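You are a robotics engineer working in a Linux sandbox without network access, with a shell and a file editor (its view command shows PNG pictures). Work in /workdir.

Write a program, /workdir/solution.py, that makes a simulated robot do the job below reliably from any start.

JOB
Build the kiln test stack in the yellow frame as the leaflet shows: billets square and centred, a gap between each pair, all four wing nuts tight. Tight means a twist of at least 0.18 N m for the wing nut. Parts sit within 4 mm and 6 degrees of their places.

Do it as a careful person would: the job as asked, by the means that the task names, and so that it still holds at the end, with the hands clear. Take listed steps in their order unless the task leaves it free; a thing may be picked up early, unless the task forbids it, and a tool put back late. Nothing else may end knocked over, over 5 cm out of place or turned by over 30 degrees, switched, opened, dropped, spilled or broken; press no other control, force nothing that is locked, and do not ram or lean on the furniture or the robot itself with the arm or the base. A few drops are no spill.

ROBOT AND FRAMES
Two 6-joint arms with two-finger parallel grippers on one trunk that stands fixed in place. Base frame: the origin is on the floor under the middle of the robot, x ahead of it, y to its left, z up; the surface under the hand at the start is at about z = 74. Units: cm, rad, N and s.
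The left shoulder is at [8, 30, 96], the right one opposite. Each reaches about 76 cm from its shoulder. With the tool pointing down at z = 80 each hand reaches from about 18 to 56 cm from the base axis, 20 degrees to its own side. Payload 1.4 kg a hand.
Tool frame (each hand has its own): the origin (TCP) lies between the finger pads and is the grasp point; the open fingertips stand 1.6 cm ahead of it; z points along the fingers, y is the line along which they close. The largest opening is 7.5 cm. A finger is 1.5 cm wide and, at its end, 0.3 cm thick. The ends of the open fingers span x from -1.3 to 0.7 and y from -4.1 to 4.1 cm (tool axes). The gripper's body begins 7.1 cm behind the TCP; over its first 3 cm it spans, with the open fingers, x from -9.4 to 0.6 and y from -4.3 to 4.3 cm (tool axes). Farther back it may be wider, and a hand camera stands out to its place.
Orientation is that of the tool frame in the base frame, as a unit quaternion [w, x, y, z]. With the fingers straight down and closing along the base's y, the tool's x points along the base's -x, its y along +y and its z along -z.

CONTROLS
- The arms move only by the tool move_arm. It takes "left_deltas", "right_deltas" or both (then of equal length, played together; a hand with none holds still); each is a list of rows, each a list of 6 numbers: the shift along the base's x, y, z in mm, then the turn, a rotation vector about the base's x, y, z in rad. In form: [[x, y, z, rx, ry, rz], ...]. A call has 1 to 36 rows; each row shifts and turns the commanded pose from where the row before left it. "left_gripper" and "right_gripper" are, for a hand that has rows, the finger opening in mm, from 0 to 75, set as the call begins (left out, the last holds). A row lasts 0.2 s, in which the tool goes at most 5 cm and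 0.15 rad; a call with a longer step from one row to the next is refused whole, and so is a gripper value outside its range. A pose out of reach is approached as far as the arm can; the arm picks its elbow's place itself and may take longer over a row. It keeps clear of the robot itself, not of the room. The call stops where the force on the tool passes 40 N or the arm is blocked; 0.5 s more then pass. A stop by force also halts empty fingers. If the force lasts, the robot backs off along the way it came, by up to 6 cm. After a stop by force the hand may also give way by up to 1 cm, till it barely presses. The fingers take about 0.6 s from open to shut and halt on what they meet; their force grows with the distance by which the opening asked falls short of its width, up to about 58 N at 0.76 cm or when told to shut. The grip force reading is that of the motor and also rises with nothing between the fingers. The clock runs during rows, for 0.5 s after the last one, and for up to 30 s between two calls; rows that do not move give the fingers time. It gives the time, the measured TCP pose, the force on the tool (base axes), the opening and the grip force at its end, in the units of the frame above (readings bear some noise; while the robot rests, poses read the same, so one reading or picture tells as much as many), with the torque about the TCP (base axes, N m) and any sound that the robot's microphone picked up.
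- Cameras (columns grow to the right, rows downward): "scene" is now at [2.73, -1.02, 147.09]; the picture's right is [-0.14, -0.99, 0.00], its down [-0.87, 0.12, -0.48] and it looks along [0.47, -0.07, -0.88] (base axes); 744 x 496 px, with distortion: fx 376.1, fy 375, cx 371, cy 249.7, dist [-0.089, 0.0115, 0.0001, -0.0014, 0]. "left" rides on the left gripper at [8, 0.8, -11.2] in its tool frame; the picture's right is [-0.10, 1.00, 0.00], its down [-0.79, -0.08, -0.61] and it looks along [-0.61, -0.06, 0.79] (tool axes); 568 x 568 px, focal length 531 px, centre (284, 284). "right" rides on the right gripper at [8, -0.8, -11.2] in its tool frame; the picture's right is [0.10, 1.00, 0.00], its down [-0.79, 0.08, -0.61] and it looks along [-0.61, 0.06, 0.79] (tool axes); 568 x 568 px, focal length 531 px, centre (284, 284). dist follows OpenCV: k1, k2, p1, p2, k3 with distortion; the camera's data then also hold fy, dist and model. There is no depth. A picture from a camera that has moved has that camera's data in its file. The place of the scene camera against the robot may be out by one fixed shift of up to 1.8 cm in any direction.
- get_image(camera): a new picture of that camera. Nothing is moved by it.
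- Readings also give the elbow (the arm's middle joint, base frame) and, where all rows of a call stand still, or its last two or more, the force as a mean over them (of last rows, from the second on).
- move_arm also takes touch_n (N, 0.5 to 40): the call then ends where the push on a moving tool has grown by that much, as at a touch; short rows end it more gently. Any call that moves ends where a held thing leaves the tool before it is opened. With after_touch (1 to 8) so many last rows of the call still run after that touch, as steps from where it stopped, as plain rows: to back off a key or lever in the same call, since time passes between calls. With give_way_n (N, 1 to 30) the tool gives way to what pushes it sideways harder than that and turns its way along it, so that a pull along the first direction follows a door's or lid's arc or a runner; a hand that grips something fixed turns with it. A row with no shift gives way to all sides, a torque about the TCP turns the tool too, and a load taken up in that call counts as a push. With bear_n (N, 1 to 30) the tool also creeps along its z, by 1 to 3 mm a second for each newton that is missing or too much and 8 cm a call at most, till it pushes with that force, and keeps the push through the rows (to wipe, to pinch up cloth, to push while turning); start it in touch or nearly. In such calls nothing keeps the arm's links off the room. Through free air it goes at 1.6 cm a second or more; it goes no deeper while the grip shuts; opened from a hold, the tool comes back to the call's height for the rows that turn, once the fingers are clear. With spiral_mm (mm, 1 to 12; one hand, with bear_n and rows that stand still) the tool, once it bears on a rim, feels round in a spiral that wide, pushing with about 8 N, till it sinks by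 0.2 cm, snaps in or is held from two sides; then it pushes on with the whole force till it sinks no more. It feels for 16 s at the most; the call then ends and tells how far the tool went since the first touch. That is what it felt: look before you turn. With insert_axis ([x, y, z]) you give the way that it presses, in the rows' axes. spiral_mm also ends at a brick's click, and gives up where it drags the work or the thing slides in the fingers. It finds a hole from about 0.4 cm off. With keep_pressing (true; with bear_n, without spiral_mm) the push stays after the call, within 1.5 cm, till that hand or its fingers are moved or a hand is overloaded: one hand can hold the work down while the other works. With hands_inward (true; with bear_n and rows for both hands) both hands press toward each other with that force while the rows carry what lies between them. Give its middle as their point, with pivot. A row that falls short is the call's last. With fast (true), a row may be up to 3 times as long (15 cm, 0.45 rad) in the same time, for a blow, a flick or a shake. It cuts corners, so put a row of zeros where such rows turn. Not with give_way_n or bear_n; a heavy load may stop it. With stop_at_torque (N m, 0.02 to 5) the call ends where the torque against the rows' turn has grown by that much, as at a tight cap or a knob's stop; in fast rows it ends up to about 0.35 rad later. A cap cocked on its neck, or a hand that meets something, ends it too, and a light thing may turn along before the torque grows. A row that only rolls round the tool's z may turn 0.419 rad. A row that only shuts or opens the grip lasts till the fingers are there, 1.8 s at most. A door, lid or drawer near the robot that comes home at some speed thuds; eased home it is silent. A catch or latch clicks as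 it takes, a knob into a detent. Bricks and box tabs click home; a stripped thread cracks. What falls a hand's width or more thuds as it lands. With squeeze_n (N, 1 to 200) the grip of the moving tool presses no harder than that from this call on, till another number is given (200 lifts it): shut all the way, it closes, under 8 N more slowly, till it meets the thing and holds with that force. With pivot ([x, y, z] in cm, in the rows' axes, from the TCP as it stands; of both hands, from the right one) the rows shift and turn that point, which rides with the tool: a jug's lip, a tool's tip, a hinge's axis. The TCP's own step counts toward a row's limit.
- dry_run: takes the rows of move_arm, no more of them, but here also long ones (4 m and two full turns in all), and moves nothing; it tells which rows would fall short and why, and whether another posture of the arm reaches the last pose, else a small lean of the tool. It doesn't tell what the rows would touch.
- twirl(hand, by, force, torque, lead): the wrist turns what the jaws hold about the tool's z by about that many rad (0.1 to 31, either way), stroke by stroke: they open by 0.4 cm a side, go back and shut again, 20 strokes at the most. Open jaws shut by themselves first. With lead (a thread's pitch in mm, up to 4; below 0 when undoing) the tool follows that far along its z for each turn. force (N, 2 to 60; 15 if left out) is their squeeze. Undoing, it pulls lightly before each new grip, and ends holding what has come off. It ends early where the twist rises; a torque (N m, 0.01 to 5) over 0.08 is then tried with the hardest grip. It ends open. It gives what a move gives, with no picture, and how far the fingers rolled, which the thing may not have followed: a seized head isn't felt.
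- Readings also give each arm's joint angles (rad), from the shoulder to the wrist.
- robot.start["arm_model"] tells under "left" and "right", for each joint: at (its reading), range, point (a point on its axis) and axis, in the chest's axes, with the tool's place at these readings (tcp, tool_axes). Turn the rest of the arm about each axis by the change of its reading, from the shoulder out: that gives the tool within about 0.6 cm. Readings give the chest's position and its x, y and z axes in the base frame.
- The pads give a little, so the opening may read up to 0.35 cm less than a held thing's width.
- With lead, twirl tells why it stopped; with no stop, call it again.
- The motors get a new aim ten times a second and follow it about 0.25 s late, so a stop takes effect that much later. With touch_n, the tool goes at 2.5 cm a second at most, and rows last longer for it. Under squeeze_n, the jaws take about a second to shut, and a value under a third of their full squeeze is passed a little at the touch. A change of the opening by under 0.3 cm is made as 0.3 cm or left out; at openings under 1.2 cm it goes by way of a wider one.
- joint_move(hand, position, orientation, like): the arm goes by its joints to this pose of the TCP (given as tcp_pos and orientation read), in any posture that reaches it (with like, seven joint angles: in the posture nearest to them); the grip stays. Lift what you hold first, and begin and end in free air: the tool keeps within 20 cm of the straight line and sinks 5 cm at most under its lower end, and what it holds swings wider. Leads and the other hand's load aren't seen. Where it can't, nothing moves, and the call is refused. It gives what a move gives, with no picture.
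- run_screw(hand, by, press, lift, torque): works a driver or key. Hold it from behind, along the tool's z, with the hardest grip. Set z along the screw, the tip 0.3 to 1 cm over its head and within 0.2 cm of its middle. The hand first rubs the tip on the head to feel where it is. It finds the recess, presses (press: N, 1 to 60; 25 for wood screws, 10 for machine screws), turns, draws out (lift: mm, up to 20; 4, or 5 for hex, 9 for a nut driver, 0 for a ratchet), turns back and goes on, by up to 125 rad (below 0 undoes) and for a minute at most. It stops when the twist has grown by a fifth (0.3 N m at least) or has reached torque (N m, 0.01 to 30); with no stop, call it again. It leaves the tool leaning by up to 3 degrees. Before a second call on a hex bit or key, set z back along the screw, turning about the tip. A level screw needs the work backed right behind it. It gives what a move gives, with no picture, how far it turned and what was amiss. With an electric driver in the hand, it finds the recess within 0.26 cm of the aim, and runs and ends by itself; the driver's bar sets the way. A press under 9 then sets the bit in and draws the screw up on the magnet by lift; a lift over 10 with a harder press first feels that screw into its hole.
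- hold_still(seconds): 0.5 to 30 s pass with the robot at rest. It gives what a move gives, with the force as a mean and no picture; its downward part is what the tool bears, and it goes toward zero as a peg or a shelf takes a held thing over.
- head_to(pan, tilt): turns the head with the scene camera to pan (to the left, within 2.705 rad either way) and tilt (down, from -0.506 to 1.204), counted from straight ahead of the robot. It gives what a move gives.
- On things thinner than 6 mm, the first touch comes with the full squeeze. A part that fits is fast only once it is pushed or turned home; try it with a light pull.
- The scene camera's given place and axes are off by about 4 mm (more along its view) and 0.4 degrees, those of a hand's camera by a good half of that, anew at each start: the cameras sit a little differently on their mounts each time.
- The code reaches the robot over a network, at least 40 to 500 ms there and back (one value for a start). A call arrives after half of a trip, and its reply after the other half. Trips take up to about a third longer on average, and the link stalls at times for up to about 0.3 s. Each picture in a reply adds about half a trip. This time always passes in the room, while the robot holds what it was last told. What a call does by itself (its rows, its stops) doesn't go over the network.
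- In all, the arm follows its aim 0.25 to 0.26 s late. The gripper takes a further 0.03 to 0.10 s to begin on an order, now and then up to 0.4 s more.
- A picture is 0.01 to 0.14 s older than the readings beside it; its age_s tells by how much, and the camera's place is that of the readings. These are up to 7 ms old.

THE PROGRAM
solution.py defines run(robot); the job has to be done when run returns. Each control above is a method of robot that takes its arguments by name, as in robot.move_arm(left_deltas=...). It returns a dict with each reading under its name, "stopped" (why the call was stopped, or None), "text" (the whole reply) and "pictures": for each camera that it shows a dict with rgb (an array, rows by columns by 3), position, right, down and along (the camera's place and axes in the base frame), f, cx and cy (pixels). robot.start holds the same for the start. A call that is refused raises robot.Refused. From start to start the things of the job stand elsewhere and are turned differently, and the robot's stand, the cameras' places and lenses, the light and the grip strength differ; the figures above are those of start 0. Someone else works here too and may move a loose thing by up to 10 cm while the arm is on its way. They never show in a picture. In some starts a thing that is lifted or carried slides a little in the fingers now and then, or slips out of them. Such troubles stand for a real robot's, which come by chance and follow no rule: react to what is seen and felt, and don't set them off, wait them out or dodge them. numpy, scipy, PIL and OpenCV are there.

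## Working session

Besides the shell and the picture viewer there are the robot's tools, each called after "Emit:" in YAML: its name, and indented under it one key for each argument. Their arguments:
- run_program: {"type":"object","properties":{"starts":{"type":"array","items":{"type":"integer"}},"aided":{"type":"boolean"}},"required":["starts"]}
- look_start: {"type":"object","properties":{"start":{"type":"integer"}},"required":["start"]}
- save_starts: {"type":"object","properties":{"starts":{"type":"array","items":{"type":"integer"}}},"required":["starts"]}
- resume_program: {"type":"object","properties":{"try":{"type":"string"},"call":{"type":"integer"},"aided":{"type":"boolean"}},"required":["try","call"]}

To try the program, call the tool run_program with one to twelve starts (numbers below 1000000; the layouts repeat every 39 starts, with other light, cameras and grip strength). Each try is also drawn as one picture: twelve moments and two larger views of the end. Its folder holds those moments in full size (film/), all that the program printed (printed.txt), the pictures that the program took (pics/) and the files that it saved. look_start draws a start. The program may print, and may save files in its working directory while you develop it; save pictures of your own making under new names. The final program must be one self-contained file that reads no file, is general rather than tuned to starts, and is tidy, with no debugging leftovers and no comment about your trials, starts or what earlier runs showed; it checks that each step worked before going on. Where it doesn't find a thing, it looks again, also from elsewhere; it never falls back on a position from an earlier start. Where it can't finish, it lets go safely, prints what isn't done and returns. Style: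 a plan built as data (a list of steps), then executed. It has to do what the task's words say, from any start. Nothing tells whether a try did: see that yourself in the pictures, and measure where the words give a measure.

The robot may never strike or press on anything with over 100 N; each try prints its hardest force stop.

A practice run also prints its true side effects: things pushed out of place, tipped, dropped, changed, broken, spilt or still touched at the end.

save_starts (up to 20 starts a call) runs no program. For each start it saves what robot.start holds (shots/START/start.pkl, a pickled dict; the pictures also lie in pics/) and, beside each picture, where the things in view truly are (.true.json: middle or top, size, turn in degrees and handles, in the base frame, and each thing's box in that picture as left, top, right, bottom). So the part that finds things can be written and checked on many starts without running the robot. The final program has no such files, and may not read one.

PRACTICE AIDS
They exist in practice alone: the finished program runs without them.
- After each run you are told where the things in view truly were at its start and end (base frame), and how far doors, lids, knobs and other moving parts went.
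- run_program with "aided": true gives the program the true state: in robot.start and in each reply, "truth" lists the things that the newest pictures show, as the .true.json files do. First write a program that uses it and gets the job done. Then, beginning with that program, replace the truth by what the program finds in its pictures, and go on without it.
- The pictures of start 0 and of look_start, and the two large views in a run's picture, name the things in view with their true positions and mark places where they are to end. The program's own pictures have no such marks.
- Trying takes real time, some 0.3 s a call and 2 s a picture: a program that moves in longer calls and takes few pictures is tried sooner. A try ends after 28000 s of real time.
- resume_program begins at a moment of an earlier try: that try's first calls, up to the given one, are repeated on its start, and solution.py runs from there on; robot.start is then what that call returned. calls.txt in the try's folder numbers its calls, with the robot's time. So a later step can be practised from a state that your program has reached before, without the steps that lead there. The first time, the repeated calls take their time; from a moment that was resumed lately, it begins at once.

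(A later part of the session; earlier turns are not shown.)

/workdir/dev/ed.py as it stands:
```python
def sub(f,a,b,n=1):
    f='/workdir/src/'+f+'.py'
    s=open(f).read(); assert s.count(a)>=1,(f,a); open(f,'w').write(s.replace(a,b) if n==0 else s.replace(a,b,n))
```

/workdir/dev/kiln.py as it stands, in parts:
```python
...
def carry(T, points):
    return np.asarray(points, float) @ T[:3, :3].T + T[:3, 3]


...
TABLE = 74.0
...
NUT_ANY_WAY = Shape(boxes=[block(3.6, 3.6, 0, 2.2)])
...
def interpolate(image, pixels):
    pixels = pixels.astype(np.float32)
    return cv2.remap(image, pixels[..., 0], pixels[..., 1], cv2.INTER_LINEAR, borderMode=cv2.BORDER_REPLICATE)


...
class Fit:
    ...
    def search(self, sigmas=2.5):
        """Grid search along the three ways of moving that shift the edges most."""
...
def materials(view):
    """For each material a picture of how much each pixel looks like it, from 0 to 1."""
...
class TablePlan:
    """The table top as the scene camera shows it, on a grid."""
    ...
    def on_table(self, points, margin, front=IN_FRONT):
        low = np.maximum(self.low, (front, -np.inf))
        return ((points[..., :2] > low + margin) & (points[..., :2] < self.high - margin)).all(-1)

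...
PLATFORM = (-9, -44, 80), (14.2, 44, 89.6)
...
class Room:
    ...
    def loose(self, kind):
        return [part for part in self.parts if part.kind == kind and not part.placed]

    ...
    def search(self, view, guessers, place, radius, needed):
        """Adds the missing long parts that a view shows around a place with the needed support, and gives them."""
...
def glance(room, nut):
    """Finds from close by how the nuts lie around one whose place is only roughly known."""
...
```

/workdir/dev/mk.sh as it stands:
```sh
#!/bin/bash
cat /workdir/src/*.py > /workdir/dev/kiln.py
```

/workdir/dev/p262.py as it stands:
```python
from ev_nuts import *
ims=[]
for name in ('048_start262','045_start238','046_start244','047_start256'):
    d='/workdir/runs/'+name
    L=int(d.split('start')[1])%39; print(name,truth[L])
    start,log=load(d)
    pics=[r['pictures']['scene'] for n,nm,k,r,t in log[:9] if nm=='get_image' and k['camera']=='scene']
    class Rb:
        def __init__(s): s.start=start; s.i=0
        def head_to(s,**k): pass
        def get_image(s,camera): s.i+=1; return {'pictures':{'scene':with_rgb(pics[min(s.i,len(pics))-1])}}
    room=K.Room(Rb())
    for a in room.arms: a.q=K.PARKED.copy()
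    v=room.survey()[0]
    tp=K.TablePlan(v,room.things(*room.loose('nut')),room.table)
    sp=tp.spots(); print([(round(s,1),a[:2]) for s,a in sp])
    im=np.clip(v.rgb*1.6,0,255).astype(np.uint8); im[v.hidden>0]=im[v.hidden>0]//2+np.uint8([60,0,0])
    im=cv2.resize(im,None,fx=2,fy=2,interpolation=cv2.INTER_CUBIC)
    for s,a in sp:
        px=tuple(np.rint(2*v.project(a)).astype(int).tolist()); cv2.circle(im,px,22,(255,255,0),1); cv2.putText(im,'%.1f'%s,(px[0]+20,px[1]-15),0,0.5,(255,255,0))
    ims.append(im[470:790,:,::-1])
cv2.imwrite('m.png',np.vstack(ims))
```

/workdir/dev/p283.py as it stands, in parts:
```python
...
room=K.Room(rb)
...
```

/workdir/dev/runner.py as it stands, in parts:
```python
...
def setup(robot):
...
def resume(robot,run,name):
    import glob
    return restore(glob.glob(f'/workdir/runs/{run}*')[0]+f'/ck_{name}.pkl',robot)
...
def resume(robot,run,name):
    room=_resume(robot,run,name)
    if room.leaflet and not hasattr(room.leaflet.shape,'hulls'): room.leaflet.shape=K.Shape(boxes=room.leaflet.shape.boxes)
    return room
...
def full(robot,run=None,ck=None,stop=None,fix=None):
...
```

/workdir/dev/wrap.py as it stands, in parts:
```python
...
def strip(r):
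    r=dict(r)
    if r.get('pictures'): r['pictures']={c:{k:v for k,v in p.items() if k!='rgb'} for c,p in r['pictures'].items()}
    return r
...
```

View /workdir/dev/m.png

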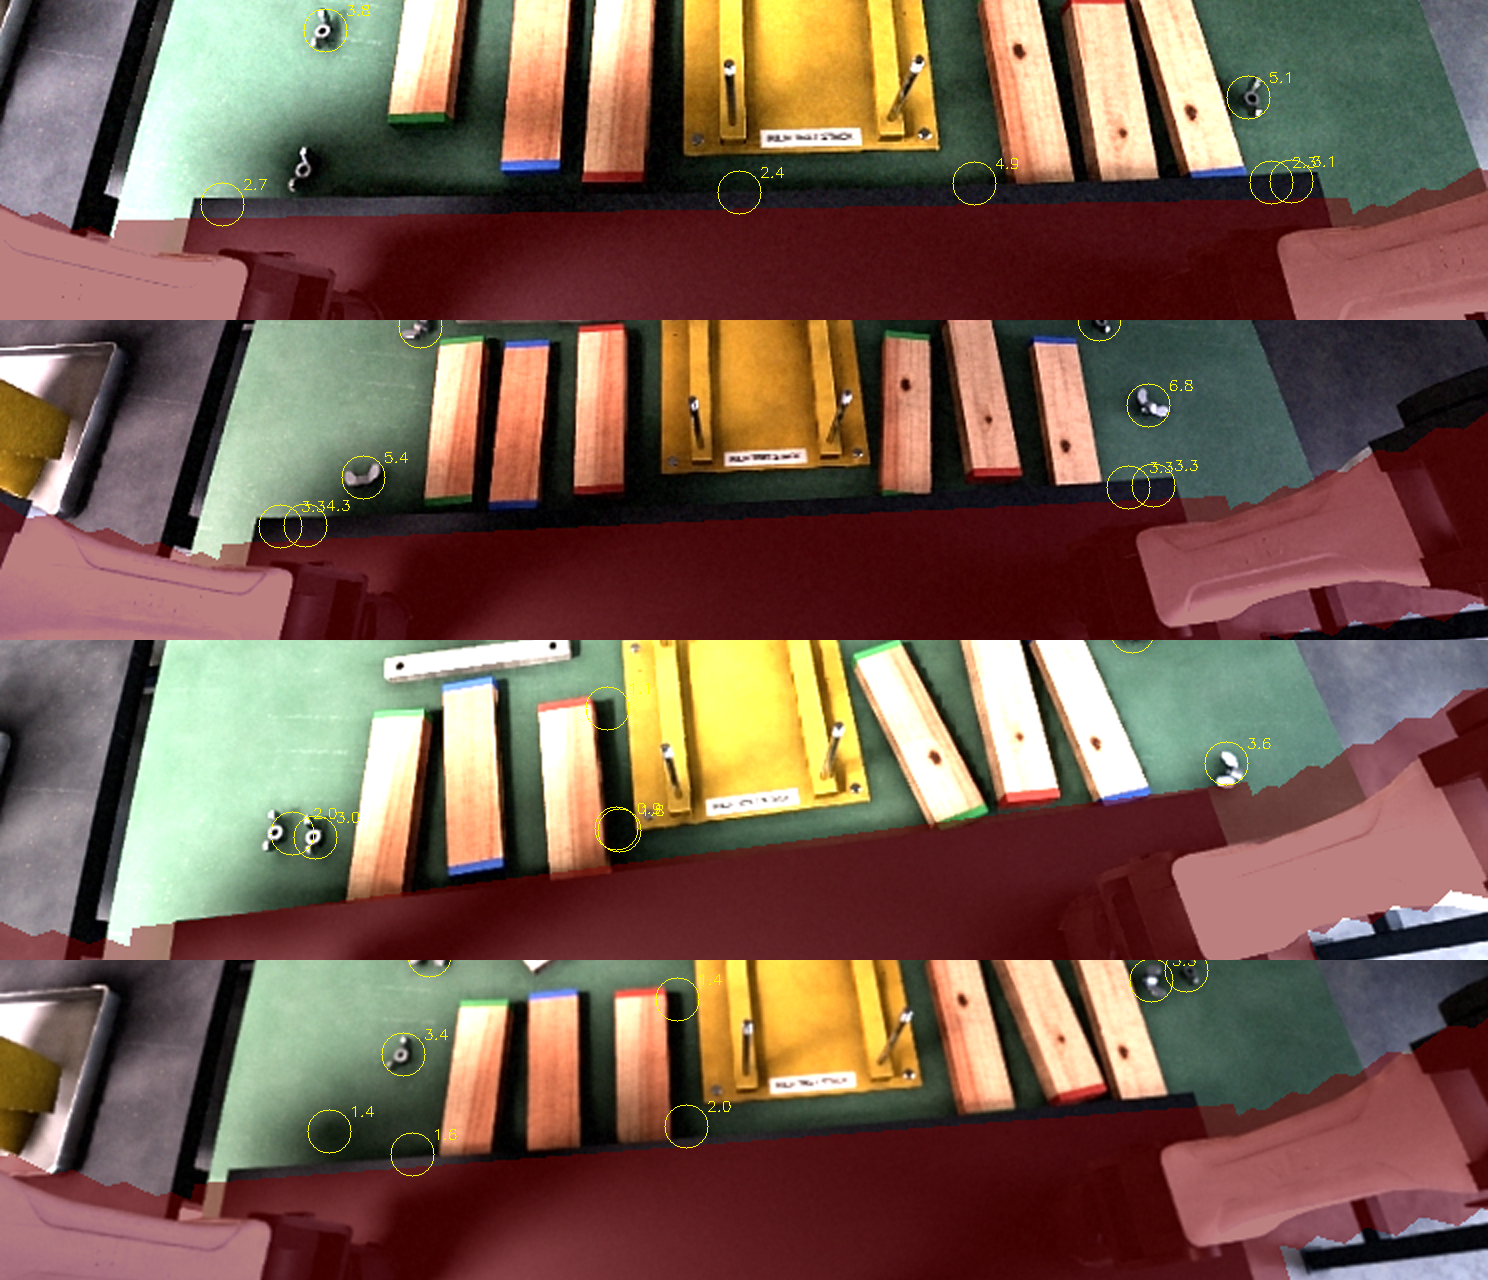

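```bash
cd /workdir; cat > /tmp/e.py <<'EOF'
from ed import sub
sub('d_finding', '''        """The corners of the green top. With those from an earlier view, a mat on a nearby table is left out."""
        green = self.seen & (interpolate(materials(self.view)["table"].astype(np.float32), pixels) > 0.5)
''', '''        """The corners of the green top, as far as the robot's platform doesn't hide it.

        With those from an earlier view, a mat on a nearby table is left out."""
        green = self.seen & (interpolate(materials(self.view)["table"].astype(np.float32), pixels) > 0.5)
        ahead = np.abs(self.ground[..., 1]) < PLATFORM[1][1]
        showing = (green & ahead).sum(1) > 0.35 * (self.seen & ahead).sum(1) + 8
        front = table.low[0] if table else self.ground[showing.argmax(), 0, 0]
''')
sub('d_finding', '''        return points.min(0), points.max(0)
''', '''        return np.array([front, points[:, 1].min()]), points.max(0)
''')
sub('d_finding', 'self.on_table(self.ground, 1.0, front=0)', 'self.on_table(self.ground, np.array([0.5, 1.0]), front=0)')
sub('d_finding', "    IN_FRONT = 21       # from this x on, the robot's platform doesn't hide the table", "    IN_FRONT = 21       # from this x on, a part is well clear of the robot's platform")
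EOF
cd dev && PYTHONPATH=.:$PYTHONPATH python /tmp/e.py; cd ..; bash dev/mk.sh; cd dev; python p283.py | tail -7 | cut -c1-150; python p262.py; time timeout 560 python ev_nuts.py | sed 's/|.*|/|/'
```

```text
nut [24.91 38.77 74.  ]
[ 19.5  -68.75] [82.25 60.25] [(6.68, array([25.56, 41.88])), (6.3, array([ 36.64, -48.63])), (3.17, array([ 20.76, -53.31])), (2.41, array([24.91, 38
741 [ 19.5  -69.75] [82.5  60.25] [(5.68, array([ 45.44, -15.33])), (5.43, array([45.16, -8.71])), (4.78, array([44.88,  5.37])), (4.53, array([45.28,
754 [ 19.5 -70. ] [82.5  60.25] [(5.69, array([ 45.38, -15.4 ])), (5.05, array([45.34, -8.72])), (5.02, array([44.91,  5.37])), (4.36, array([45.39, -
756 [ 19.5  -68.75] [82.5 60.5] [(5.67, array([ 44.83, -15.75])), (5.4, array([45.  ,  5.05])), (5.13, array([45.36, -0.77])), (4.98, array([45.23, -9
758 [ 19.5  -68.75] [82.5 61.5] [(5.56, array([45.42, -0.1 ])), (4.97, array([45.61,  6.97])), (3.94, array([24.36,  8.8 ])), (3.23, array([ 51.31, -1
784 [ 19.5  -69.75] [82.5  60.25] [(6.05, array([ 45.25, -15.37])), (5.83, array([44.81,  5.45])), (5.34, array([45.32, -8.86])), (4.38, array([45.38,
048_start262 [array([35.3, 41.6]), array([21.5, 40.8]), array([ 26.2, -46.7]), array([ 41.4, -51.6])]
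[(5.1, array([ 27.2, -47.9])), (5.0, array([ 42.5, -52.5])), (3.8, array([36., 40.])), (2.4, array([22.8,  6.5])), (2.1, array([23.6, 40.2])), (1.3, array([39.8,  6.9])), (1.2, array([40.3, 24.7])), (1.2, array([22.6, 24.4]))]
045_start238 [array([23.3, 39.8]), array([42.1, 36.6]), array([ 27.6, -50.6]), array([ 39. , -47.6])]
[(6.8, array([ 28.4, -49.4])), (5.8, array([ 40. , -46.7])), (5.5, array([43.1, 37. ])), (5.2, array([24.2, 40.6])), (1.5, array([40.2, 10. ])), (0.9, array([ 68.5, -37.9])), (0.9, array([26.3, 18.7])), (0.8, array([ 37.9, -25.3]))]
046_start244 [array([25.4, 38.1]), array([26.3, 42.1]), array([ 20.1, -53.8]), array([ 37.3, -49.6])]
[(4.1, array([ 35.8, -49.2])), (3.0, array([24.3, 38.1])), (2.5, array([ 19.9, -53.9])), (2.0, array([24.9, 40.5])), (1.7, array([21.7,  8.4])), (1.5, array([ 20. , -54.3])), (1.2, array([ 63.6, -20.2])), (1.1, array([34.2,  8.7]))]
047_start256 [array([30.2, 33.9]), array([42.2, 32.3]), array([ 33.1, -55.8]), array([ 32.3, -50.9])]
[(5.3, array([ 32.6, -50.6])), (5.2, array([42.3, 32.3])), (3.4, array([30.2, 33.9])), (2.5, array([ 33.6, -55.4])), (1.5, array([22.3, 41.1])), (1.4, array([24.6, 12.9])), (1.4, array([34.5,  3.9])), (1.3, array([23.7,  3.9]))]
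{}
045_start231 L36 v1 low 20.5 | [4.5 2.8 3.3 5.7] [(2.1, (40, 4)), (1.5, (27, 22))]
045_start232 L37 v1 low 26.5 | [5.9 3.7 5.7 5.4] [(1.7, (36, 10)), (1.3, (46, 28))]
045_start233 L38 v1 low 19.0 | [10.1  8.3  4.6  5.7] [(4.1, (24, -8)), (2.3, (50, -10))]
045_start234 L0 v1 low 20.2 | [6.3 5.6 5.1 3.6] [(1.8, (41, 4)), (1.1, (39, 21))]
045_start235 L1 v1 low 20.8 | [5.7 3.7 6.6 6. ] [(5.1, (23, -76)), (2.0, (41, 17))]
045_start236 L2 v1 low 23.2 | [4.1 4.1 3.9 3.4] [(1.1, (53, 24)), (1.0, (29, 42))]
045_start237 L3 v1 low 28.0 | [5.2 3.4 6.3 5.5] [(1.4, (37, 7)), (1.2, (33, -27))]
045_start238 L4 v1 low 20.5 | [5.2 5.5 6.8 5.8] [(1.5, (40, 10)), (0.9, (69, -38))]
045_start239 L5 v1 low 24.0 | [5.1 4.9 5.6 6.7] [(3.6, (30, -3)), (2.4, (48, -22))]
045_start240 L6 v1 low 23.5 | [6.9 6.8 4.1 6.9] [(1.6, (45, 25)), (1.1, (46, 9))]
045_start241 L7 v1 low 24.0 | [7.3 8.5 6.  4.3] [(1.7, (32, -28)), (1.6, (30, 15))]
045_start264 L30 v1 low 18.8 | [2.8 4.4 4.4 6.5] [(2.5, (22, 10)), (1.5, (36, 10))]
046_start235 L1 v1 low 20.8 | [5.8 3.7 6.7 6. ] [(5.6, (23, -76)), (2.0, (41, 16))]
046_start236 L2 v1 low 23.2 | [4.1 4.1 3.9 3.4] [(1.1, (53, 24)), (1.0, (29, 42))]
046_start243 L9 v1 low 19.2 | [4.6 4.3 6.7 7.2] [(1.8, (25, 15)), (1.3, (34, 15))]
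046_start244 L10 v1 low 18.8 | [3.  2.  2.5 4.1] [(1.7, (22, 8)), (1.2, (64, -20))]
046_start245 L11 v3 low 22.8 | [4.3 3.5 4.  3.8] [(5.2, (62, -12)), (5.0, (62, -13))]
046_start246 L12 v1 low 27.2 | [3.8 3.4 7.4 4.4] [(2.1, (36, -16)), (2.1, (35, -27))]
046_start247 L13 v1 low 18.8 | [6.5 6.8 7.5 7.1] [(1.5, (41, -32)), (1.4, (25, -32))]
046_start248 L14 v1 low 23.0 | [4.1 3.  6.2 3.9] [(2.3, (62, -26)), (2.1, (29, -40))]
046_start249 L15 v1 low 28.2 | [4.7 2.1 5.2 3.5] [(1.4, (48, 15)), (1.2, (50, -2))]
046_start250 L16 v1 low 18.8 | [6.  6.5 5.4 5.4] [(2.3, (29, -1)), (1.8, (45, -1))]
046_start251 L17 v1 low 18.8 | [6.9 4.  2.1 6. ] [(1.5, (25, 6)), (1.3, (22, -3))]
046_start252 L18 v1 low 20.5 | [5.3 2.5 3.8 4.2] [(1.4, (27, 12)), (1.3, (39, 30))]
047_start245 L11 v2 low 22.8 | [4.3 3.3 4.  3.9] [(1.3, (40, -21)), (1.3, (36, -30))]
047_start249 L15 v1 low 28.2 | [4.7 2.1 5.2 3.5] [(1.3, (50, -2)), (1.3, (48, 15))]
047_start250 L16 v1 low 18.8 | [6.  6.5 5.3 5.4] [(2.2, (29, -1)), (1.8, (45, -1))]
047_start253 L19 v2 low 20.5 | [4.3 4.8 7.4 7.4] [(2.0, (23, -30)), (2.0, (22, -30))]
047_start254 L20 v1 low 29.0 | [3.5 2.4 5.7 4. ] [(1.5, (36, -20)), (1.5, (32, -29))]
047_start255 L21 v1 low 22.5 | [5.5 3.5 6.5 3.5] [(1.6, (45, 23)), (1.3, (34, -13))]
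047_start256 L22 v1 low 19.5 | [3.4 5.2 2.5 5.3] [(1.5, (22, 41)), (1.4, (34, 4))]
047_start257 L23 v1 low 27.2 | [3.1 2.9 2.9 1.9] [(1.5, (53, 6)), (1.3, (48, 23))]
047_start258 L24 v1 low 23.8 | [3.6 3.6 3.4 6.3] [(1.5, (32, 7)), (1.4, (48, 8))]
047_start259 L25 v1 low 18.8 | [3.8 3.6 6.1 7. ] [(1.2, (23, 10)), (1.0, (28, -6))]
047_start260 L26 v1 low 28.0 | [4.1 4.3 5.5 8.4] [(4.2, (66, -53)), (1.3, (54, -25))]
047_start261 L27 v1 low 20.0 | [6.9 5.6 7.6 3.8] [(1.8, (44, -23)), (1.7, (27, -21))]
048_start249 L15 v1 low 28.2 | [4.7 2.1 5.2 3.5] [(1.3, (50, -2)), (1.3, (48, 15))]
048_start259 L25 v1 low 18.8 | [3.8 3.6 6.1 7. ] [(1.2, (23, 10)), (1.0, (28, -6))]
048_start262 L28 v1 low 20.2 | [3.8 2.1 5.1 5. ] [(2.4, (23, 7)), (1.3, (40, 7))]
048_start263 L29 v1 low 18.5 | [4.4 5.2 4.8 6.4] [(1.5, (20, 39)), (1.4, (26, 2))]
048_start265 L31 v1 low 21.5 | [7.3 3.7 3.8 3.2] [(1.3, (36, 17)), (0.8, (58, -2))]
048_start266 L32 v1 low 21.5 | [5.5 3.1 3.8 3.3] [(1.3, (77, -36)), (1.3, (32, -2))]
048_start267 L33 v1 low 24.0 | [2.7 3.1 4.5 6.8] [(1.6, (30, 20)), (1.3, (33, 3))]
048_start268 L34 v1 low 20.0 | [6.7 4.7 4.8 4.6] [(1.9, (40, 4)), (1.7, (28, 4))]
048_start269 L35 v1 low 18.5 | [5.7 5.9 6.5 6.5] [(3.7, (23, -11)), (1.9, (40, 26))]
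048_start270 L36 v1 low 19.0 | [4.  3.2 4.  5.2] [(1.5, (40, 4)), (1.1, (26, 22))]
048_start271 L37 v1 low 28.0 | [7.  4.4 6.7 5.8] [(3.0, (36, -17)), (1.7, (40, 9))]
048_start303 L30 v1 low 19.0 | [2.6 3.4 4.4 6.7] [(2.5, (35, 11)), (1.5, (23, 11))]
real	1m22.821s
user	2m38.426s
sys	0m1.758s
```

```bash
cd /workdir; cat > /tmp/e.py <<'EOF'
from ed import sub
sub('d_finding', '''        front = table.low[0] if table else self.ground[showing.argmax(), 0, 0]
        green = cv2.morphologyEx(green.astype(np.uint8), cv2.MORPH_OPEN, np.ones((9, 9), np.uint8))
''', '''        green = cv2.morphologyEx(green.astype(np.uint8), cv2.MORPH_OPEN, np.ones((9, 9), np.uint8))
        green[:showing.argmax()] = 0
''')
sub('d_finding', '''        return np.array([front, points[:, 1].min()]), points.max(0)
''', '''        return points.min(0), points.max(0)
''')
sub('z_plan', '''    behind = [carry(room.frame.T, (18, y, 0)) for y in (0, 14, -14)]
''', '''    hidden = [carry(room.frame.T, (18, y, 0)) for y in (0, 14, -14)]
    if room.setbacks > 2:
        hidden += [np.array([room.table.low[0] + 3, y, TABLE]) for y in (-52, -24, 24, 52)]
''')
sub('z_plan', 'for place in room.last_seen + behind:', 'for place in room.last_seen + hidden:')
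EOF
cd dev && PYTHONPATH=.:$PYTHONPATH python /tmp/e.py; cd ..; bash dev/mk.sh; sed -n 243,275p src/d_finding.py; cd dev; python p283.py | tail -7 | cut -c1-150;  time timeout 560 python ev_nuts.py | sed 's/|.*|/|/' | awk '{print $1,$2,$5,$7,$8,$9,$10,$11,$12}' | column -c 200; grep CHECKPOINT ../runs/048_start262/notes.txt | tail -14; grep -n "STEP" ../runs/048_start262/notes.txt | tail -14
```

```text
        self.colours = interpolate(view.smooth, pixels)
        self.seen = view.shows(self.ground, 0) & (look_up(covered, pixels) == 0)
        self.low, self.high = self.extent(pixels, table)

    def extent(self, pixels, table):
        """The corners of the green top, as far as the robot's platform doesn't hide it.

        With those from an earlier view, a mat on a nearby table is left out."""
        green = self.seen & (interpolate(materials(self.view)["table"].astype(np.float32), pixels) > 0.5)
        ahead = np.abs(self.ground[..., 1]) < PLATFORM[1][1]
        showing = (green & ahead).sum(1) > 0.35 * (self.seen & ahead).sum(1) + 8
        green = cv2.morphologyEx(green.astype(np.uint8), cv2.MORPH_OPEN, np.ones((9, 9), np.uint8))
        green[:showing.argmax()] = 0
        _, labels, stats, _ = cv2.connectedComponentsWithStats(green)
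        pieces = 1 + np.flatnonzero(stats[1:, cv2.CC_STAT_AREA] * self.CELL ** 2 > 60)
        points = self.ground[np.isin(labels, pieces)][:, :2]
        if table:
            points = np.vstack([points[np.abs(points[:, 1] - (table.low[1] + table.high[1]) / 2) < 72], table.low, table.high])
        return points.min(0), points.max(0)

    def on_table(self, points, margin, front=IN_FRONT):
        low = np.maximum(self.low, (front, -np.inf))
        return ((points[..., :2] > low + margin) & (points[..., :2] < self.high - margin)).all(-1)

    def mean(self, values, where, size):
        window = (int(size / self.CELL) | 1,) * 2
        share = cv2.blur(where.astype(np.float32), window)
        return cv2.blur((values * where).astype(np.float32), window) / np.maximum(share, 1e-3)

    def spots(self):
        """Small spots that stand out from the table around them: (score, place), the best first."""
        seen = self.seen & self.on_table(self.ground, np.array([0.5, 1.0]), front=0)
        tone = np.log(self.colours + 6)
nut [24.9  38.77 74.  ]
[ 19.25 -68.75] [82.25 60.25] [(6.69, array([25.56, 41.88])), (6.3, array([ 36.64, -48.63])), (3.56, array([ 20.64, -53.28])), (2.39, array([24.9 , 38
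741 [ 18.75 -69.75] [82.5  60.25] [(5.68, array([ 45.44, -15.33])), (5.43, array([45.16, -8.71])), (4.78, array([44.88,  5.37])), (4.53, array([ 20.31
754 [ 18.75 -70.  ] [82.5  60.25] [(5.69, array([ 45.38, -15.4 ])), (5.05, array([45.34, -8.72])), (5.02, array([44.91,  5.37])), (4.36, array([45.39,
756 [ 18.75 -68.75] [82.5 60.5] [(5.67, array([ 44.83, -15.75])), (5.4, array([45.  ,  5.05])), (5.13, array([45.36, -0.77])), (4.98, array([45.23, -9
758 [ 19.25 -68.75] [82.5 61.5] [(5.56, array([45.42, -0.1 ])), (4.97, array([45.61,  6.97])), (3.94, array([24.36,  8.8 ])), (3.51, array([ 20.59, -5
784 [ 18.75 -69.75] [82.5  60.25] [(6.05, array([ 45.25, -15.37])), (5.83, array([44.81,  5.45])), (5.34, array([45.32, -8.86])), (4.38, array([45.38,
345 CHECKPOINT 15 call 345 t 611.00
367 CHECKPOINT 16 call 367 t 649.80
408 CHECKPOINT 17 call 408 t 799.00
432 CHECKPOINT 18 call 432 t 845.40
464 CHECKPOINT 19 call 464 t 997.90
492 CHECKPOINT 20 call 492 t 1049.50
530 CHECKPOINT 21 call 530 t 1196.20
733 CHECKPOINT 22 call 733 t 1909.60
769 CHECKPOINT 23 call 769 t 2081.20
823 CHECKPOINT 24 call 823 t 2181.60
872 CHECKPOINT 25 call 872 t 2264.30
924 CHECKPOINT 26 call 924 t 2361.90
956 CHECKPOINT 27 call 956 t 2414.80
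959 CHECKPOINT 28 call 959 t 2423.80
370:322 STEP 15 thread on a bar
396:345 STEP 16 set on a wing nut
418:367 STEP 17 run down a wing nut
447:408 STEP 18 set on a wing nut
468:432 STEP 19 run down a wing nut
497:464 STEP 20 set on a wing nut
518:492 STEP 21 run down a wing nut
547:530 STEP 22 set on a wing nut
695:733 STEP 23 run down a wing nut
727:769 STEP 24 tighten a wing nut
778:823 STEP 25 tighten a wing nut
822:872 STEP 26 tighten a wing nut
871:924 STEP 27 tighten a wing nut
901:956 STEP 28 clear the handsbash: column: command not found

real	1m20.265s
user	2m35.075s
sys	0m1.776s
```

```bash
cd /workdir/dev; timeout 560 python ev_nuts.py | sed 's/|.*|/|/' > /tmp/ev.txt; python - <<'EOF'
import re
for l in open('/tmp/ev.txt'):
    m=re.search(r'\| \[([^\]]*)\] \[\(([\d.]+)',l)
    if m:
        s=[float(x) for x in m.group(1).split()]
        if min(s)<2.2 or float(m.group(2))>min(s): print(l.strip())
EOF
cd ..; cat > solution.py <<'EOF'
import os
for k in ('OMP_NUM_THREADS','OPENBLAS_NUM_THREADS','MKL_NUM_THREADS'): os.environ[k]='1'
import sys; sys.path.insert(0,'/workdir/dev')
import kiln as K, runner as R
def fix(room):
    room.parts=[p for p in room.parts if p.placed]; room.last_seen=[]
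    old=K.TablePlan.spots
    K.TablePlan.spots=lambda s: [] if s.view.dist.any() else old(s)
def run(robot):
    R.full(robot,'048_start262',21,stop=23,fix=fix)
EOF
```

```text
045_start235 L1 v1 low 20.8 | [5.7 3.7 6.6 6. ] [(5.1, (23, -76)), (2.0, (41, 17))]
046_start235 L1 v1 low 20.8 | [5.8 3.7 6.7 6. ] [(5.6, (23, -76)), (2.0, (41, 16))]
046_start244 L10 v1 low 18.8 | [3.  2.  2.5 4.1] [(1.7, (22, 8)), (1.2, (64, -20))]
046_start245 L11 v3 low 22.8 | [4.3 3.5 4.  3.8] [(5.2, (62, -12)), (5.0, (62, -13))]
046_start249 L15 v1 low 28.2 | [4.7 2.1 5.2 3.5] [(1.4, (48, 15)), (1.2, (50, -2))]
046_start251 L17 v1 low 18.8 | [6.9 4.  2.1 6. ] [(1.5, (25, 6)), (1.3, (22, -3))]
047_start249 L15 v1 low 28.2 | [4.7 2.1 5.2 3.5] [(1.3, (50, -2)), (1.3, (48, 15))]
047_start257 L23 v1 low 27.2 | [3.1 2.9 2.9 1.9] [(1.5, (53, 6)), (1.3, (48, 23))]
047_start260 L26 v1 low 28.0 | [4.1 4.3 5.5 8.4] [(4.2, (66, -53)), (1.3, (54, -25))]
048_start249 L15 v1 low 28.2 | [4.7 2.1 5.2 3.5] [(1.3, (50, -2)), (1.3, (48, 15))]
048_start262 L28 v1 low 20.2 | [3.8 2.1 5.1 5. ] [(2.4, (23, 7)), (1.3, (40, 7))]
```

Emit:
resume_program:
  try: "048_start262"
  call: 530

```text
start 262: the program ran to its end; ended at 2447 s after 374 calls; force stops 0; side effects: none; picture: runs/051_start262/film.png
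truly, at the start (base frame, cm): red-ended billet middle [29.5, 12.1, 75.5], turned -1.0 degrees; red-ended billet middle [26.3, -32.5, 75.5], turned -1.0 degrees; drilled sticker middle [51.7, 29.3, 74.8], turned -178.0 degrees; drilled sticker middle [43.7, -32.8, 74.8], turned 0.0 degrees; green-ended billet middle [27.8, -24.8, 75.2], turned 1.0 degrees; green-ended billet middle [35.4, 30.5, 75.2], turned 0.0 degrees; drilled sticker middle [46.9, 46.4, 74.8], turned 178.0 degrees; drilled sticker middle [52.2, -25.5, 74.8], turned 25.0 degrees; blue-ended billet middle [31.0, 19.9, 74.9], turned 1.0 degrees; blue-ended billet middle [28.5, -40.5, 74.9], turned 3.0 degrees; clamp bar middle [46.4, -3.5, 74.9], turned 1.0 degrees; clamp bar middle [54.5, -4.0, 74.9], turned 12.0 degrees; wing nut middle [35.3, 41.6, 75.1], turned -3.0 degrees; wing nut middle [21.5, 40.8, 75.1], turned -11.0 degrees; wing nut middle [26.2, -46.7, 75.1], turned -15.0 degrees; wing nut middle [41.4, -51.6, 75.1], turned -12.0 degrees
truly, at the end (base frame, cm): red-ended billet middle [36.6, -5.1, 78.1], turned 90.0 degrees; red-ended billet middle [29.1, -5.2, 78.1], turned 90.0 degrees; drilled sticker middle [33.0, 2.0, 84.4], turned 90.0 degrees; drilled sticker middle [33.0, 2.0, 80.4], turned -90.0 degrees; green-ended billet middle [29.3, -4.9, 82.4], turned 90.0 degrees; green-ended billet middle [36.6, -5.0, 82.4], turned -90.0 degrees; drilled sticker middle [33.1, -11.9, 84.4], turned 90.0 degrees; drilled sticker middle [32.9, -12.1, 80.4], turned 90.0 degrees; blue-ended billet middle [36.7, -4.8, 86.1], turned -90.0 degrees; blue-ended billet middle [29.3, -5.0, 86.1], turned 90.0 degrees; clamp bar middle [32.9, -12.0, 87.9], turned -90.0 degrees; clamp bar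 middle [33.0, 2.0, 87.9], turned 89.0 degrees; wing nut middle [41.2, 2.0, 90.0], turned 137.0 degrees; wing nut middle [21.5, 40.8, 75.1], turned -11.0 degrees; wing nut middle [24.8, 2.0, 90.0], turned 64.0 degrees; wing nut middle [41.2, -12.0, 89.9], turned 34.0 degrees
set on a wing nut: no loose wing nut is in sight
set on a wing nut: no loose wing nut is in sight
set on a wing nut: no loose wing nut is in sight
set on a wing nut: no loose wing nut is in sight
set on a wing nut: no loose wing nut is in sight
set on a wing nut: no loose wing nut is in sight
set on a wing nut: no loose wing nut is in sight
set on a wing nut: the nut isn't where it was
set on a wing nut: no loose wing nut is in sight
set on a wing nut: no loose wing nut is in sight
set on a wing nut: no loose wing nut is in sight
set on a wing nut: no loose wing nut is in sight
set on a wing nut: no loose wing nut is in sight
set on a wing nut: the wing nut can't be taken as it lies
Not done: set on a wing nut, and the 6 steps after it.
cpu 270 s, mem 294 MB
```

```bash
cd /workdir; ls -la --time-style=full-iso runs | tail -5; ls runs/051_start262 | head -20; cut -c1-170 runs/051_start262/notes.txt | head -120
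```

```text
drwxr-xr-x   4 agent agent   4096 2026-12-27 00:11:58.518431692 +0000 049_start281
drwxr-xr-x   4 agent agent   4096 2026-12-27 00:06:54.842418883 +0000 049_start282
drwxr-xr-x   4 agent agent   4096 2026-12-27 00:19:21.562450379 +0000 049_start283
drwxr-xr-x   5 agent agent   4096 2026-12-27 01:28:19.262624900 +0000 051_start262
-rw-r--r--   1 agent agent 107045 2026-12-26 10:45:17.387983329 +0000 kiln031.py
calls.txt
film
film.png
log.pkl
notes.txt
ov
pics
printed.txt
solution.py
0 STEP 22 set on a wing nut
0 TROUBLE set on a wing nut no loose wing nut is in sight
5 scene (0.96 235)
7 scene (0.97 237)
9 scene (0.92 229)
9 survey () <1>
11 fit left (frame bar bar) 0.75 205 0.52 [0.01 0.01 -0.02 | 0.0 -0.0 -0.0]
11 searched (nut) <2>
13 fit left (frame bar bar) 0.67 87 0.56 [-0.00 -0.01 -0.03 | -0.0 0.0 -0.0]
13 searched (nut) <3>
16 fit right (frame bar bar) 0.86 114 2.55 [0.01 -0.04 -0.03 | -0.1 -0.0 -0.0]
16 searched (nut) <4>
16 TROUBLE set on a wing nut no loose wing nut is in sight
22 scene (0.95 231)
24 scene (0.95 233)
26 scene (0.95 237)
26 survey () <5>
28 fit right (frame bar bar) 0.67 266 0.76 [0.02 -0.02 -0.00 | -0.0 -0.0 0.0]
28 nut 0.38 none [33.82 -6.27 87.00] <6>
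28 nut 0.38 none [33.82 -6.27 87.00] <7>
32 fit left (frame bar bar) 0.82 307 2.08 [0.04 0.01 -0.05 | 0.0 -0.0 -0.0]
32 nut 0.38 none [25.62 -6.29 74.60] <8>
37 fit right (frame bar bar) 0.77 487 1.20 [0.03 -0.04 0.01 | 0.0 -0.0 -0.0]
37 nut 0.38 none [42.02 -6.26 74.60] <9>
39 fit right (frame bar bar) 0.82 152 6.73 [0.02 -0.07 -0.05 | -0.1 -0.0 -0.0]
39 searched (nut) <10>
42 fit left (frame bar bar) 0.73 91 1.09 [0.03 -0.01 -0.00 | -0.0 -0.0 0.0]
42 searched (nut) <11>
46 fit right (frame bar bar) 0.83 267 0.30 [-0.01 0.00 0.01 | 0.0 0.0 -0.0]
46 searched (nut) <12>
46 TROUBLE set on a wing nut no loose wing nut is in sight
53 scene (0.97 237)
55 scene (0.94 231)
57 scene (0.95 237)
57 survey () <13>
59 fit right (frame bar bar) 0.77 377 0.55 [0.01 0.01 -0.01 | -0.0 0.0 -0.0]
59 nut 0.38 none [33.82 -6.27 87.00] <14>
59 nut 0.38 none [33.82 -6.27 87.00] <15>
61 fit right (frame bar bar) 0.79 503 3.85 [0.00 -0.00 -0.07 | 0.1 0.0 0.0]
61 nut 0.38 none [25.62 -6.29 74.60] <16>
63 fit right (frame bar bar) 0.83 538 2.26 [0.01 -0.05 0.02 | 0.0 0.0 -0.0]
63 nut 0.38 none [42.02 -6.26 74.60] <17>
65 fit right (frame bar bar) 0.78 140 2.63 [0.03 -0.05 -0.02 | -0.1 -0.0 -0.0]
65 searched (nut) <18>
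68 fit left (frame bar bar) 0.92 106 0.03 [0.01 0.00 -0.00 | 0.0 -0.0 -0.0]
68 searched () <19>
70 nut 0.38 none [65.32 11.36 75.00] <20>
70 nut 0.38 none [65.32 11.36 75.00] <21>
72 nut 0.38 none [65.32 11.36 75.00] <22>
72 nut 0.38 none [65.32 11.36 75.00] <23>
74 nut 0.38 none [65.32 11.36 75.00] <24>
74 nut 0.38 none [65.32 11.36 75.00] <25>
74 TROUBLE set on a wing nut no loose wing nut is in sight
80 scene (0.95 233)
82 scene (0.94 231)
84 scene (0.96 238)
84 survey () <26>
86 fit right (frame bar bar) 0.67 329 0.51 [0.01 -0.01 -0.02 | -0.0 0.0 -0.0]
86 nut 0.38 none [33.82 -6.27 87.00] <27>
86 nut 0.38 none [33.82 -6.27 87.00] <28>
88 fit right (frame bar bar) 0.79 468 1.00 [0.01 -0.01 -0.04 | 0.0 -0.0 -0.0]
88 nut 0.38 none [25.62 -6.29 74.60] <29>
92 fit left (frame bar bar) 0.89 604 10.65 [0.13 0.02 -0.02 | 0.0 -0.1 0.0]
92 nut 0.38 none [42.02 -6.26 74.60] <30>
94 searched (nut) <31>
97 fit right (frame bar bar) 0.85 149 1.56 [0.00 -0.04 -0.01 | -0.1 0.0 0.0]
97 searched (nut) <32>
100 fit left (frame bar bar) 0.94 109 0.07 [0.01 0.00 0.00 | -0.0 -0.0 0.0]
100 searched () <33>
104 fit right (frame bar bar) 0.67 252 3.67 [0.06 -0.05 0.03 | 0.0 -0.0 -0.0]
104 nut 0.38 none [45.21 -3.28 75.00] <34>
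104 nut 0.38 none [45.21 -3.28 75.00] <35>
109 fit left (frame bar bar) 0.78 399 0.78 [-0.00 0.01 -0.02 | 0.0 0.0 0.0]
109 nut 0.38 none [45.21 -3.28 75.00] <36>
109 nut 0.38 none [45.21 -3.28 75.00] <37>
111 fit left (frame bar bar) 0.90 517 3.61 [0.07 0.03 -0.01 | -0.0 -0.0 0.0]
111 nut 0.38 none [45.21 -3.28 75.00] <38>
111 nut 0.38 none [45.21 -3.28 75.00] <39>
111 TROUBLE set on a wing nut no loose wing nut is in sight
118 scene (0.94 230)
120 scene (0.96 236)
122 scene (0.94 229)
122 survey () <40>
124 fit right (frame bar bar) 0.67 329 1.22 [0.02 -0.02 -0.03 | -0.0 -0.0 -0.0]
124 nut 0.38 none [33.82 -6.27 87.00] <41>
124 nut 0.38 none [33.82 -6.27 87.00] <42>
126 fit right (frame bar bar) 0.68 326 1.85 [0.03 -0.03 -0.03 | -0.0 -0.0 -0.0]
126 nut 0.38 none [25.62 -6.29 74.60] <43>
128 fit right (frame bar bar) 0.73 453 3.61 [-0.03 0.01 -0.02 | 0.1 0.1 -0.0]
128 nut 0.38 none [42.02 -6.26 74.60] <44>
130 fit right (frame bar bar) 0.71 350 1.64 [0.02 -0.02 0.03 | 0.0 0.0 -0.0]
130 searched () <45>
132 fit right (frame bar bar) 0.80 362 0.76 [-0.01 0.01 0.01 | 0.0 0.0 0.0]
132 nut 0.38 none [46.40 -13.26 75.00] <46>
132 nut 0.38 none [46.40 -13.26 75.00] <47>
134 fit right (frame bar bar) 0.84 153 2.37 [-0.00 -0.02 0.06 | -0.0 -0.0 -0.0]
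134 nut 0.38 none [46.40 -13.26 75.00] <48>
134 nut 0.38 none [46.40 -13.26 75.00] <49>
136 fit right (frame bar bar) 0.82 419 0.35 [0.00 0.00 -0.02 | -0.0 0.0 -0.0]
136 nut 0.38 none [46.40 -13.26 75.00] <50>
136 nut 0.38 none [46.40 -13.26 75.00] <51>
136 TROUBLE set on a wing nut no loose wing nut is in sight
143 scene (0.94 229)
145 scene (0.96 236)
147 scene (0.95 230)
147 survey () <52>
150 fit left (frame bar bar) 0.89 458 2.19 [-0.01 -0.00 -0.02 | 0.1 0.1 0.1]
150 nut 0.38 none [33.82 -6.27 87.00] <53>
150 nut 0.38 none [33.82 -6.27 87.00] <54>
152 fit left (frame bar bar) 0.80 393 1.16 [-0.01 0.03 -0.03 | 0.0 0.0 0.0]
152 nut 0.38 none [25.62 -6.29 74.60] <55>
157 fit right (frame bar bar) 0.76 500 4.75 [-0.03 0.03 -0.03 | 0.1 0.1 -0.1]
157 nut 0.38 none [42.02 -6.26 74.60] <56>
160 fit right (frame bar bar) 0.67 138 2.16 [-0.02 0.02 0.04 | 0.0 0.1 0.0]
160 searched () <57>
162 fit right (frame bar bar) 0.79 128 1.47 [0.01 0.03 0.04 | 0.0 0.0 -0.0]
162 nut 0.38 none [45.68 -6.45 75.00] <58>
162 nut 0.38 none [45.68 -6.45 75.00] <59>
165 fit right (frame bar bar) 0.77 391 0.65 [-0.01 0.01 0.02 | 0.0 0.0 0.0]
165 nut 0.38 none [45.68 -6.45 75.00] <60>
```

```bash
cd /workdir; grep -n -E "searched|TROUBLE|nut 0\.[4-9]|nut 0.3[9]|plan|STEP" runs/051_start262/notes.txt | cut -c1-150 | sed -n 28,100p; tail -12 runs/051_start262/notes.txt | cut -c1-170; grep -n -B3 -A22 "^def look_around" src/z_plan.py | sed -n 4,30p; ls -la --time-style=full-iso runs/051_start262/ov | sed -n '4p;$p'; uptime
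```

```text
162:220 TROUBLE set on a wing nut no loose wing nut is in sight
175:239 searched (nut) <87>
177:242 searched () <88>
184:250 TROUBLE set on a wing nut no loose wing nut is in sight
195:269 nut 0.51 (0.97 58) [40.67 -2.56 75.46] -72.26 90.04 17.26 <99>
199:275 searched () <101>
209:289 TROUBLE set on a wing nut no loose wing nut is in sight
222:312 searched () <113>
232:319 TROUBLE set on a wing nut no loose wing nut is in sight
245:337 searched () <125>
255:346 TROUBLE set on a wing nut no loose wing nut is in sight
268:367 searched () <137>
270:369 nut 0.43 (0.64 116) [44.36 -17.64 74.86] -92.38 85.36 -1.76 <138>
273:369 TROUBLE set on a wing nut the wing nut can't be taken as it lies
359 nut 0.38 none [33.82 -6.27 87.00] <134>
361 fit left (frame bar bar) 0.79 332 2.05 [-0.03 -0.00 -0.02 | 0.0 0.1 0.0]
361 nut 0.38 none [25.62 -6.29 74.60] <135>
365 fit right (frame bar bar) 0.84 361 3.85 [0.01 -0.07 0.01 | -0.0 -0.0 -0.0]
365 nut 0.38 none [42.02 -6.26 74.60] <136>
367 fit right (frame bar bar) 0.83 330 0.55 [-0.01 -0.02 0.01 | -0.0 -0.0 -0.0]
367 searched () <137>
369 fit right (frame bar bar) 0.79 321 2.06 [-0.04 0.00 0.01 | 0.0 0.0 0.1]
369 nut 0.43 (0.64 116) [44.36 -17.64 74.86] -92.38 85.36 -1.76 <138>
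369 nut 0.38 none [44.76 -18.61 75.00] <139>
369 fit right (nut) 0.64 56 0.00 [-0.00 -0.00 -0.00 | 0.0 -0.0 -0.0]
369 TROUBLE set on a wing nut the wing nut can't be taken as it lies
72:def look_around(room):
73-    """Finds the loose parts anew, with a hand's camera where the head's doesn't show them."""
74-    before = [part for part in room.parts if not part.fallen]
75-    nut_lost = room.missing("nut") and len(room.landmarks()) > 2
76-    views = room.survey()
77-    if nut_lost and (room.setbacks > 1 or any(room.frame.distance(place) < 10 for place in room.last_seen)):
78-        search_frame(room)
79-    hidden = [carry(room.frame.T, (18, y, 0)) for y in (0, 14, -14)]
80-    if room.setbacks > 2:
81-        hidden += [np.array([room.table.low[0] + 3, y, TABLE]) for y in (-52, -24, 24, 52)]
82-    for part in [part for part in room.parts if part.kind != "nut"]:
83-        if not any(old.kind == part.kind and norm(old.T[:3, 3] - part.T[:3, 3]) < 1.0 for old in before):
84-            examine(room, part, views)
85-    for place in room.last_seen + hidden:
86-        arm = any(map(room.missing, COUNTS)) and look_at(room, np.r_[place[:2], TABLE], 34, 0)
87-        if arm:
88-            view = room.look(arm)
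89-            for part in room.search(view, [flat_guesses, fallen_guesses], place, 22, 0.68):
90-                examine(room, part, [view, *views])
91-            spots = TablePlan(view, room.things(), room.table).spots()
92-            room.parts += room.nuts_at([(score / 3, spot) for score, spot in spots if norm((spot - place)[:2]) < 18])
93-            note("searched", [kind for kind in COUNTS if room.missing(kind)], view=view, things=room.parts)
94-
-rw-r--r-- 1 agent agent 141587 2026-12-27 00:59:14.840815435 +0000 001.jpg
-rw-r--r-- 1 agent agent  79120 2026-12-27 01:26:38.398198068 +0000 139.jpg
 01:39:47 up 19:52,  0 users,  load average: 0.00, 0.02, 0.05
```

```bash
cd /workdir; cat > /tmp/e.py <<'EOF'
from ed import sub
sub('z_plan', '''def look_around(room):
''', '''def sift_nuts(room):
    """Looks from close by at each nut that is only roughly known, so that a false one doesn't end a search."""
    for nut in room.loose("nut"):
        if nut.shape is NUT_ANY_WAY and nut in room.parts:
            glance(room, nut)


def look_around(room):
''')
sub('z_plan', '''    for place in room.last_seen + hidden:
''', '''    for place in room.last_seen + hidden:
        if nut_lost and room.setbacks > 1:
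            sift_nuts(room)
''')
EOF
cd dev && PYTHONPATH=.:$PYTHONPATH python /tmp/e.py; cd ..; bash dev/mk.sh; python dev/final.py; cat > solution.py <<'EOF'
import os
for k in ('OMP_NUM_THREADS','OPENBLAS_NUM_THREADS','MKL_NUM_THREADS'): os.environ[k]='1'
import sys; sys.path.insert(0,'/workdir/dev')
import kiln as K, runner as R
def run(robot):
    robot=R.setup(robot)
    room=R.resume(robot,'048_start262',21)
    room.parts=[p for p in room.parts if p.placed]; room.last_seen=[]
    old=K.TablePlan.spots
    K.TablePlan.spots=lambda s: [] if s.view.dist.any() else old(s)
    K.search_frame=lambda room: None
    room.setbacks=3
    K.look_around(room)
    print([(p.T[:3,3].round(1).tolist(), p.shape is K.NUT_ANY_WAY) for p in room.loose('nut')])
EOF
```

```text
unused in outline {'eye', 'step'}
unused globals set()
unused attrs set()
unused methods set()
2745 lines; longest 130 ; >140: 0 ; >130: 0
```

Emit:
resume_program:
  try: "048_start262"
  call: 530

```text
start 262: the program crashed; ended at 1302 s after 31 calls; force stops 0; side effects: none; picture: runs/052_start262/film.png
truly, at the start (base frame, cm): red-ended billet middle [29.5, 12.1, 75.5], turned -1.0 degrees; red-ended billet middle [26.3, -32.5, 75.5], turned -1.0 degrees; drilled sticker middle [51.7, 29.3, 74.8], turned -178.0 degrees; drilled sticker middle [43.7, -32.8, 74.8], turned 0.0 degrees; green-ended billet middle [27.8, -24.8, 75.2], turned 1.0 degrees; green-ended billet middle [35.4, 30.5, 75.2], turned 0.0 degrees; drilled sticker middle [46.9, 46.4, 74.8], turned 178.0 degrees; drilled sticker middle [52.2, -25.5, 74.8], turned 25.0 degrees; blue-ended billet middle [31.0, 19.9, 74.9], turned 1.0 degrees; blue-ended billet middle [28.5, -40.5, 74.9], turned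 3.0 degrees; clamp bar middle [46.4, -3.5, 74.9], turned 1.0 degrees; clamp bar middle [54.5, -4.0, 74.9], turned 12.0 degrees; wing nut middle [35.3, 41.6, 75.1], turned -3.0 degrees; wing nut middle [21.5, 40.8, 75.1], turned -11.0 degrees; wing nut middle [26.2, -46.7, 75.1], turned -15.0 degrees; wing nut middle [41.4, -51.6, 75.1], turned -12.0 degrees
truly, at the end (base frame, cm): red-ended billet middle [29.1, -5.2, 78.1], turned 90.0 degrees; drilled sticker middle [33.0, 2.0, 84.4], turned 90.0 degrees; drilled sticker middle [33.0, 2.0, 80.4], turned -90.0 degrees; green-ended billet middle [29.3, -4.9, 82.4], turned 90.0 degrees; green-ended billet middle [36.6, -5.0, 82.4], turned -90.0 degrees; drilled sticker middle [33.1, -12.0, 84.4], turned 90.0 degrees; drilled sticker middle [32.9, -12.1, 80.4], turned 90.0 degrees; blue-ended billet middle [36.7, -4.8, 86.1], turned -90.0 degrees; blue-ended billet middle [29.3, -5.0, 86.1], turned 90.0 degrees; clamp bar middle [32.9, -12.0, 87.9], turned -90.0 degrees; clamp bar middle [33.0, 2.0, 87.9], turned 89.0 degrees; wing nut middle [41.2, 2.0, 90.0], turned 137.0 degrees; wing nut middle [21.5, 40.8, 75.1], turned -11.0 degrees; wing nut middle [24.8, 2.0, 90.0], turned 64.0 degrees; wing nut middle [41.2, -12.0, 89.9], turned 34.0 degrees
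Traceback (most recent call last):
  File "solution.py", line 13, in run
    K.look_around(room)
    ~~~~~~~~~~~~~^^^^^^
  File "/workdir/dev/kiln.py", line 2693, in look_around
    sift_nuts(room)
    ~~~~~~~~~^^^^^^
  File "/workdir/dev/kiln.py", line 2675, in sift_nuts
    glance(room, nut)
    ~~~~~~^^^^^^^^^^^
  File "/workdir/dev/kiln.py", line 2243, in glance
    room.go(arm, q, 7.5)
    ~~~~~~~^^^^^^^^^^^^^
  File "/workdir/dev/kiln.py", line 1432, in go
    self.travel(arm, goal, opening)
    ~~~~~~~~~~~^^^^^^^^^^^^^^^^^^^^
  File "/workdir/dev/kiln.py", line 1439, in travel
    return check(arm.glide(way, opening=opening), "the arm was stopped on its way")
  File "/workdir/dev/kiln.py", line 28, in check
    raise Trouble(complaint)
kiln.Trouble: the arm was stopped on its way
```

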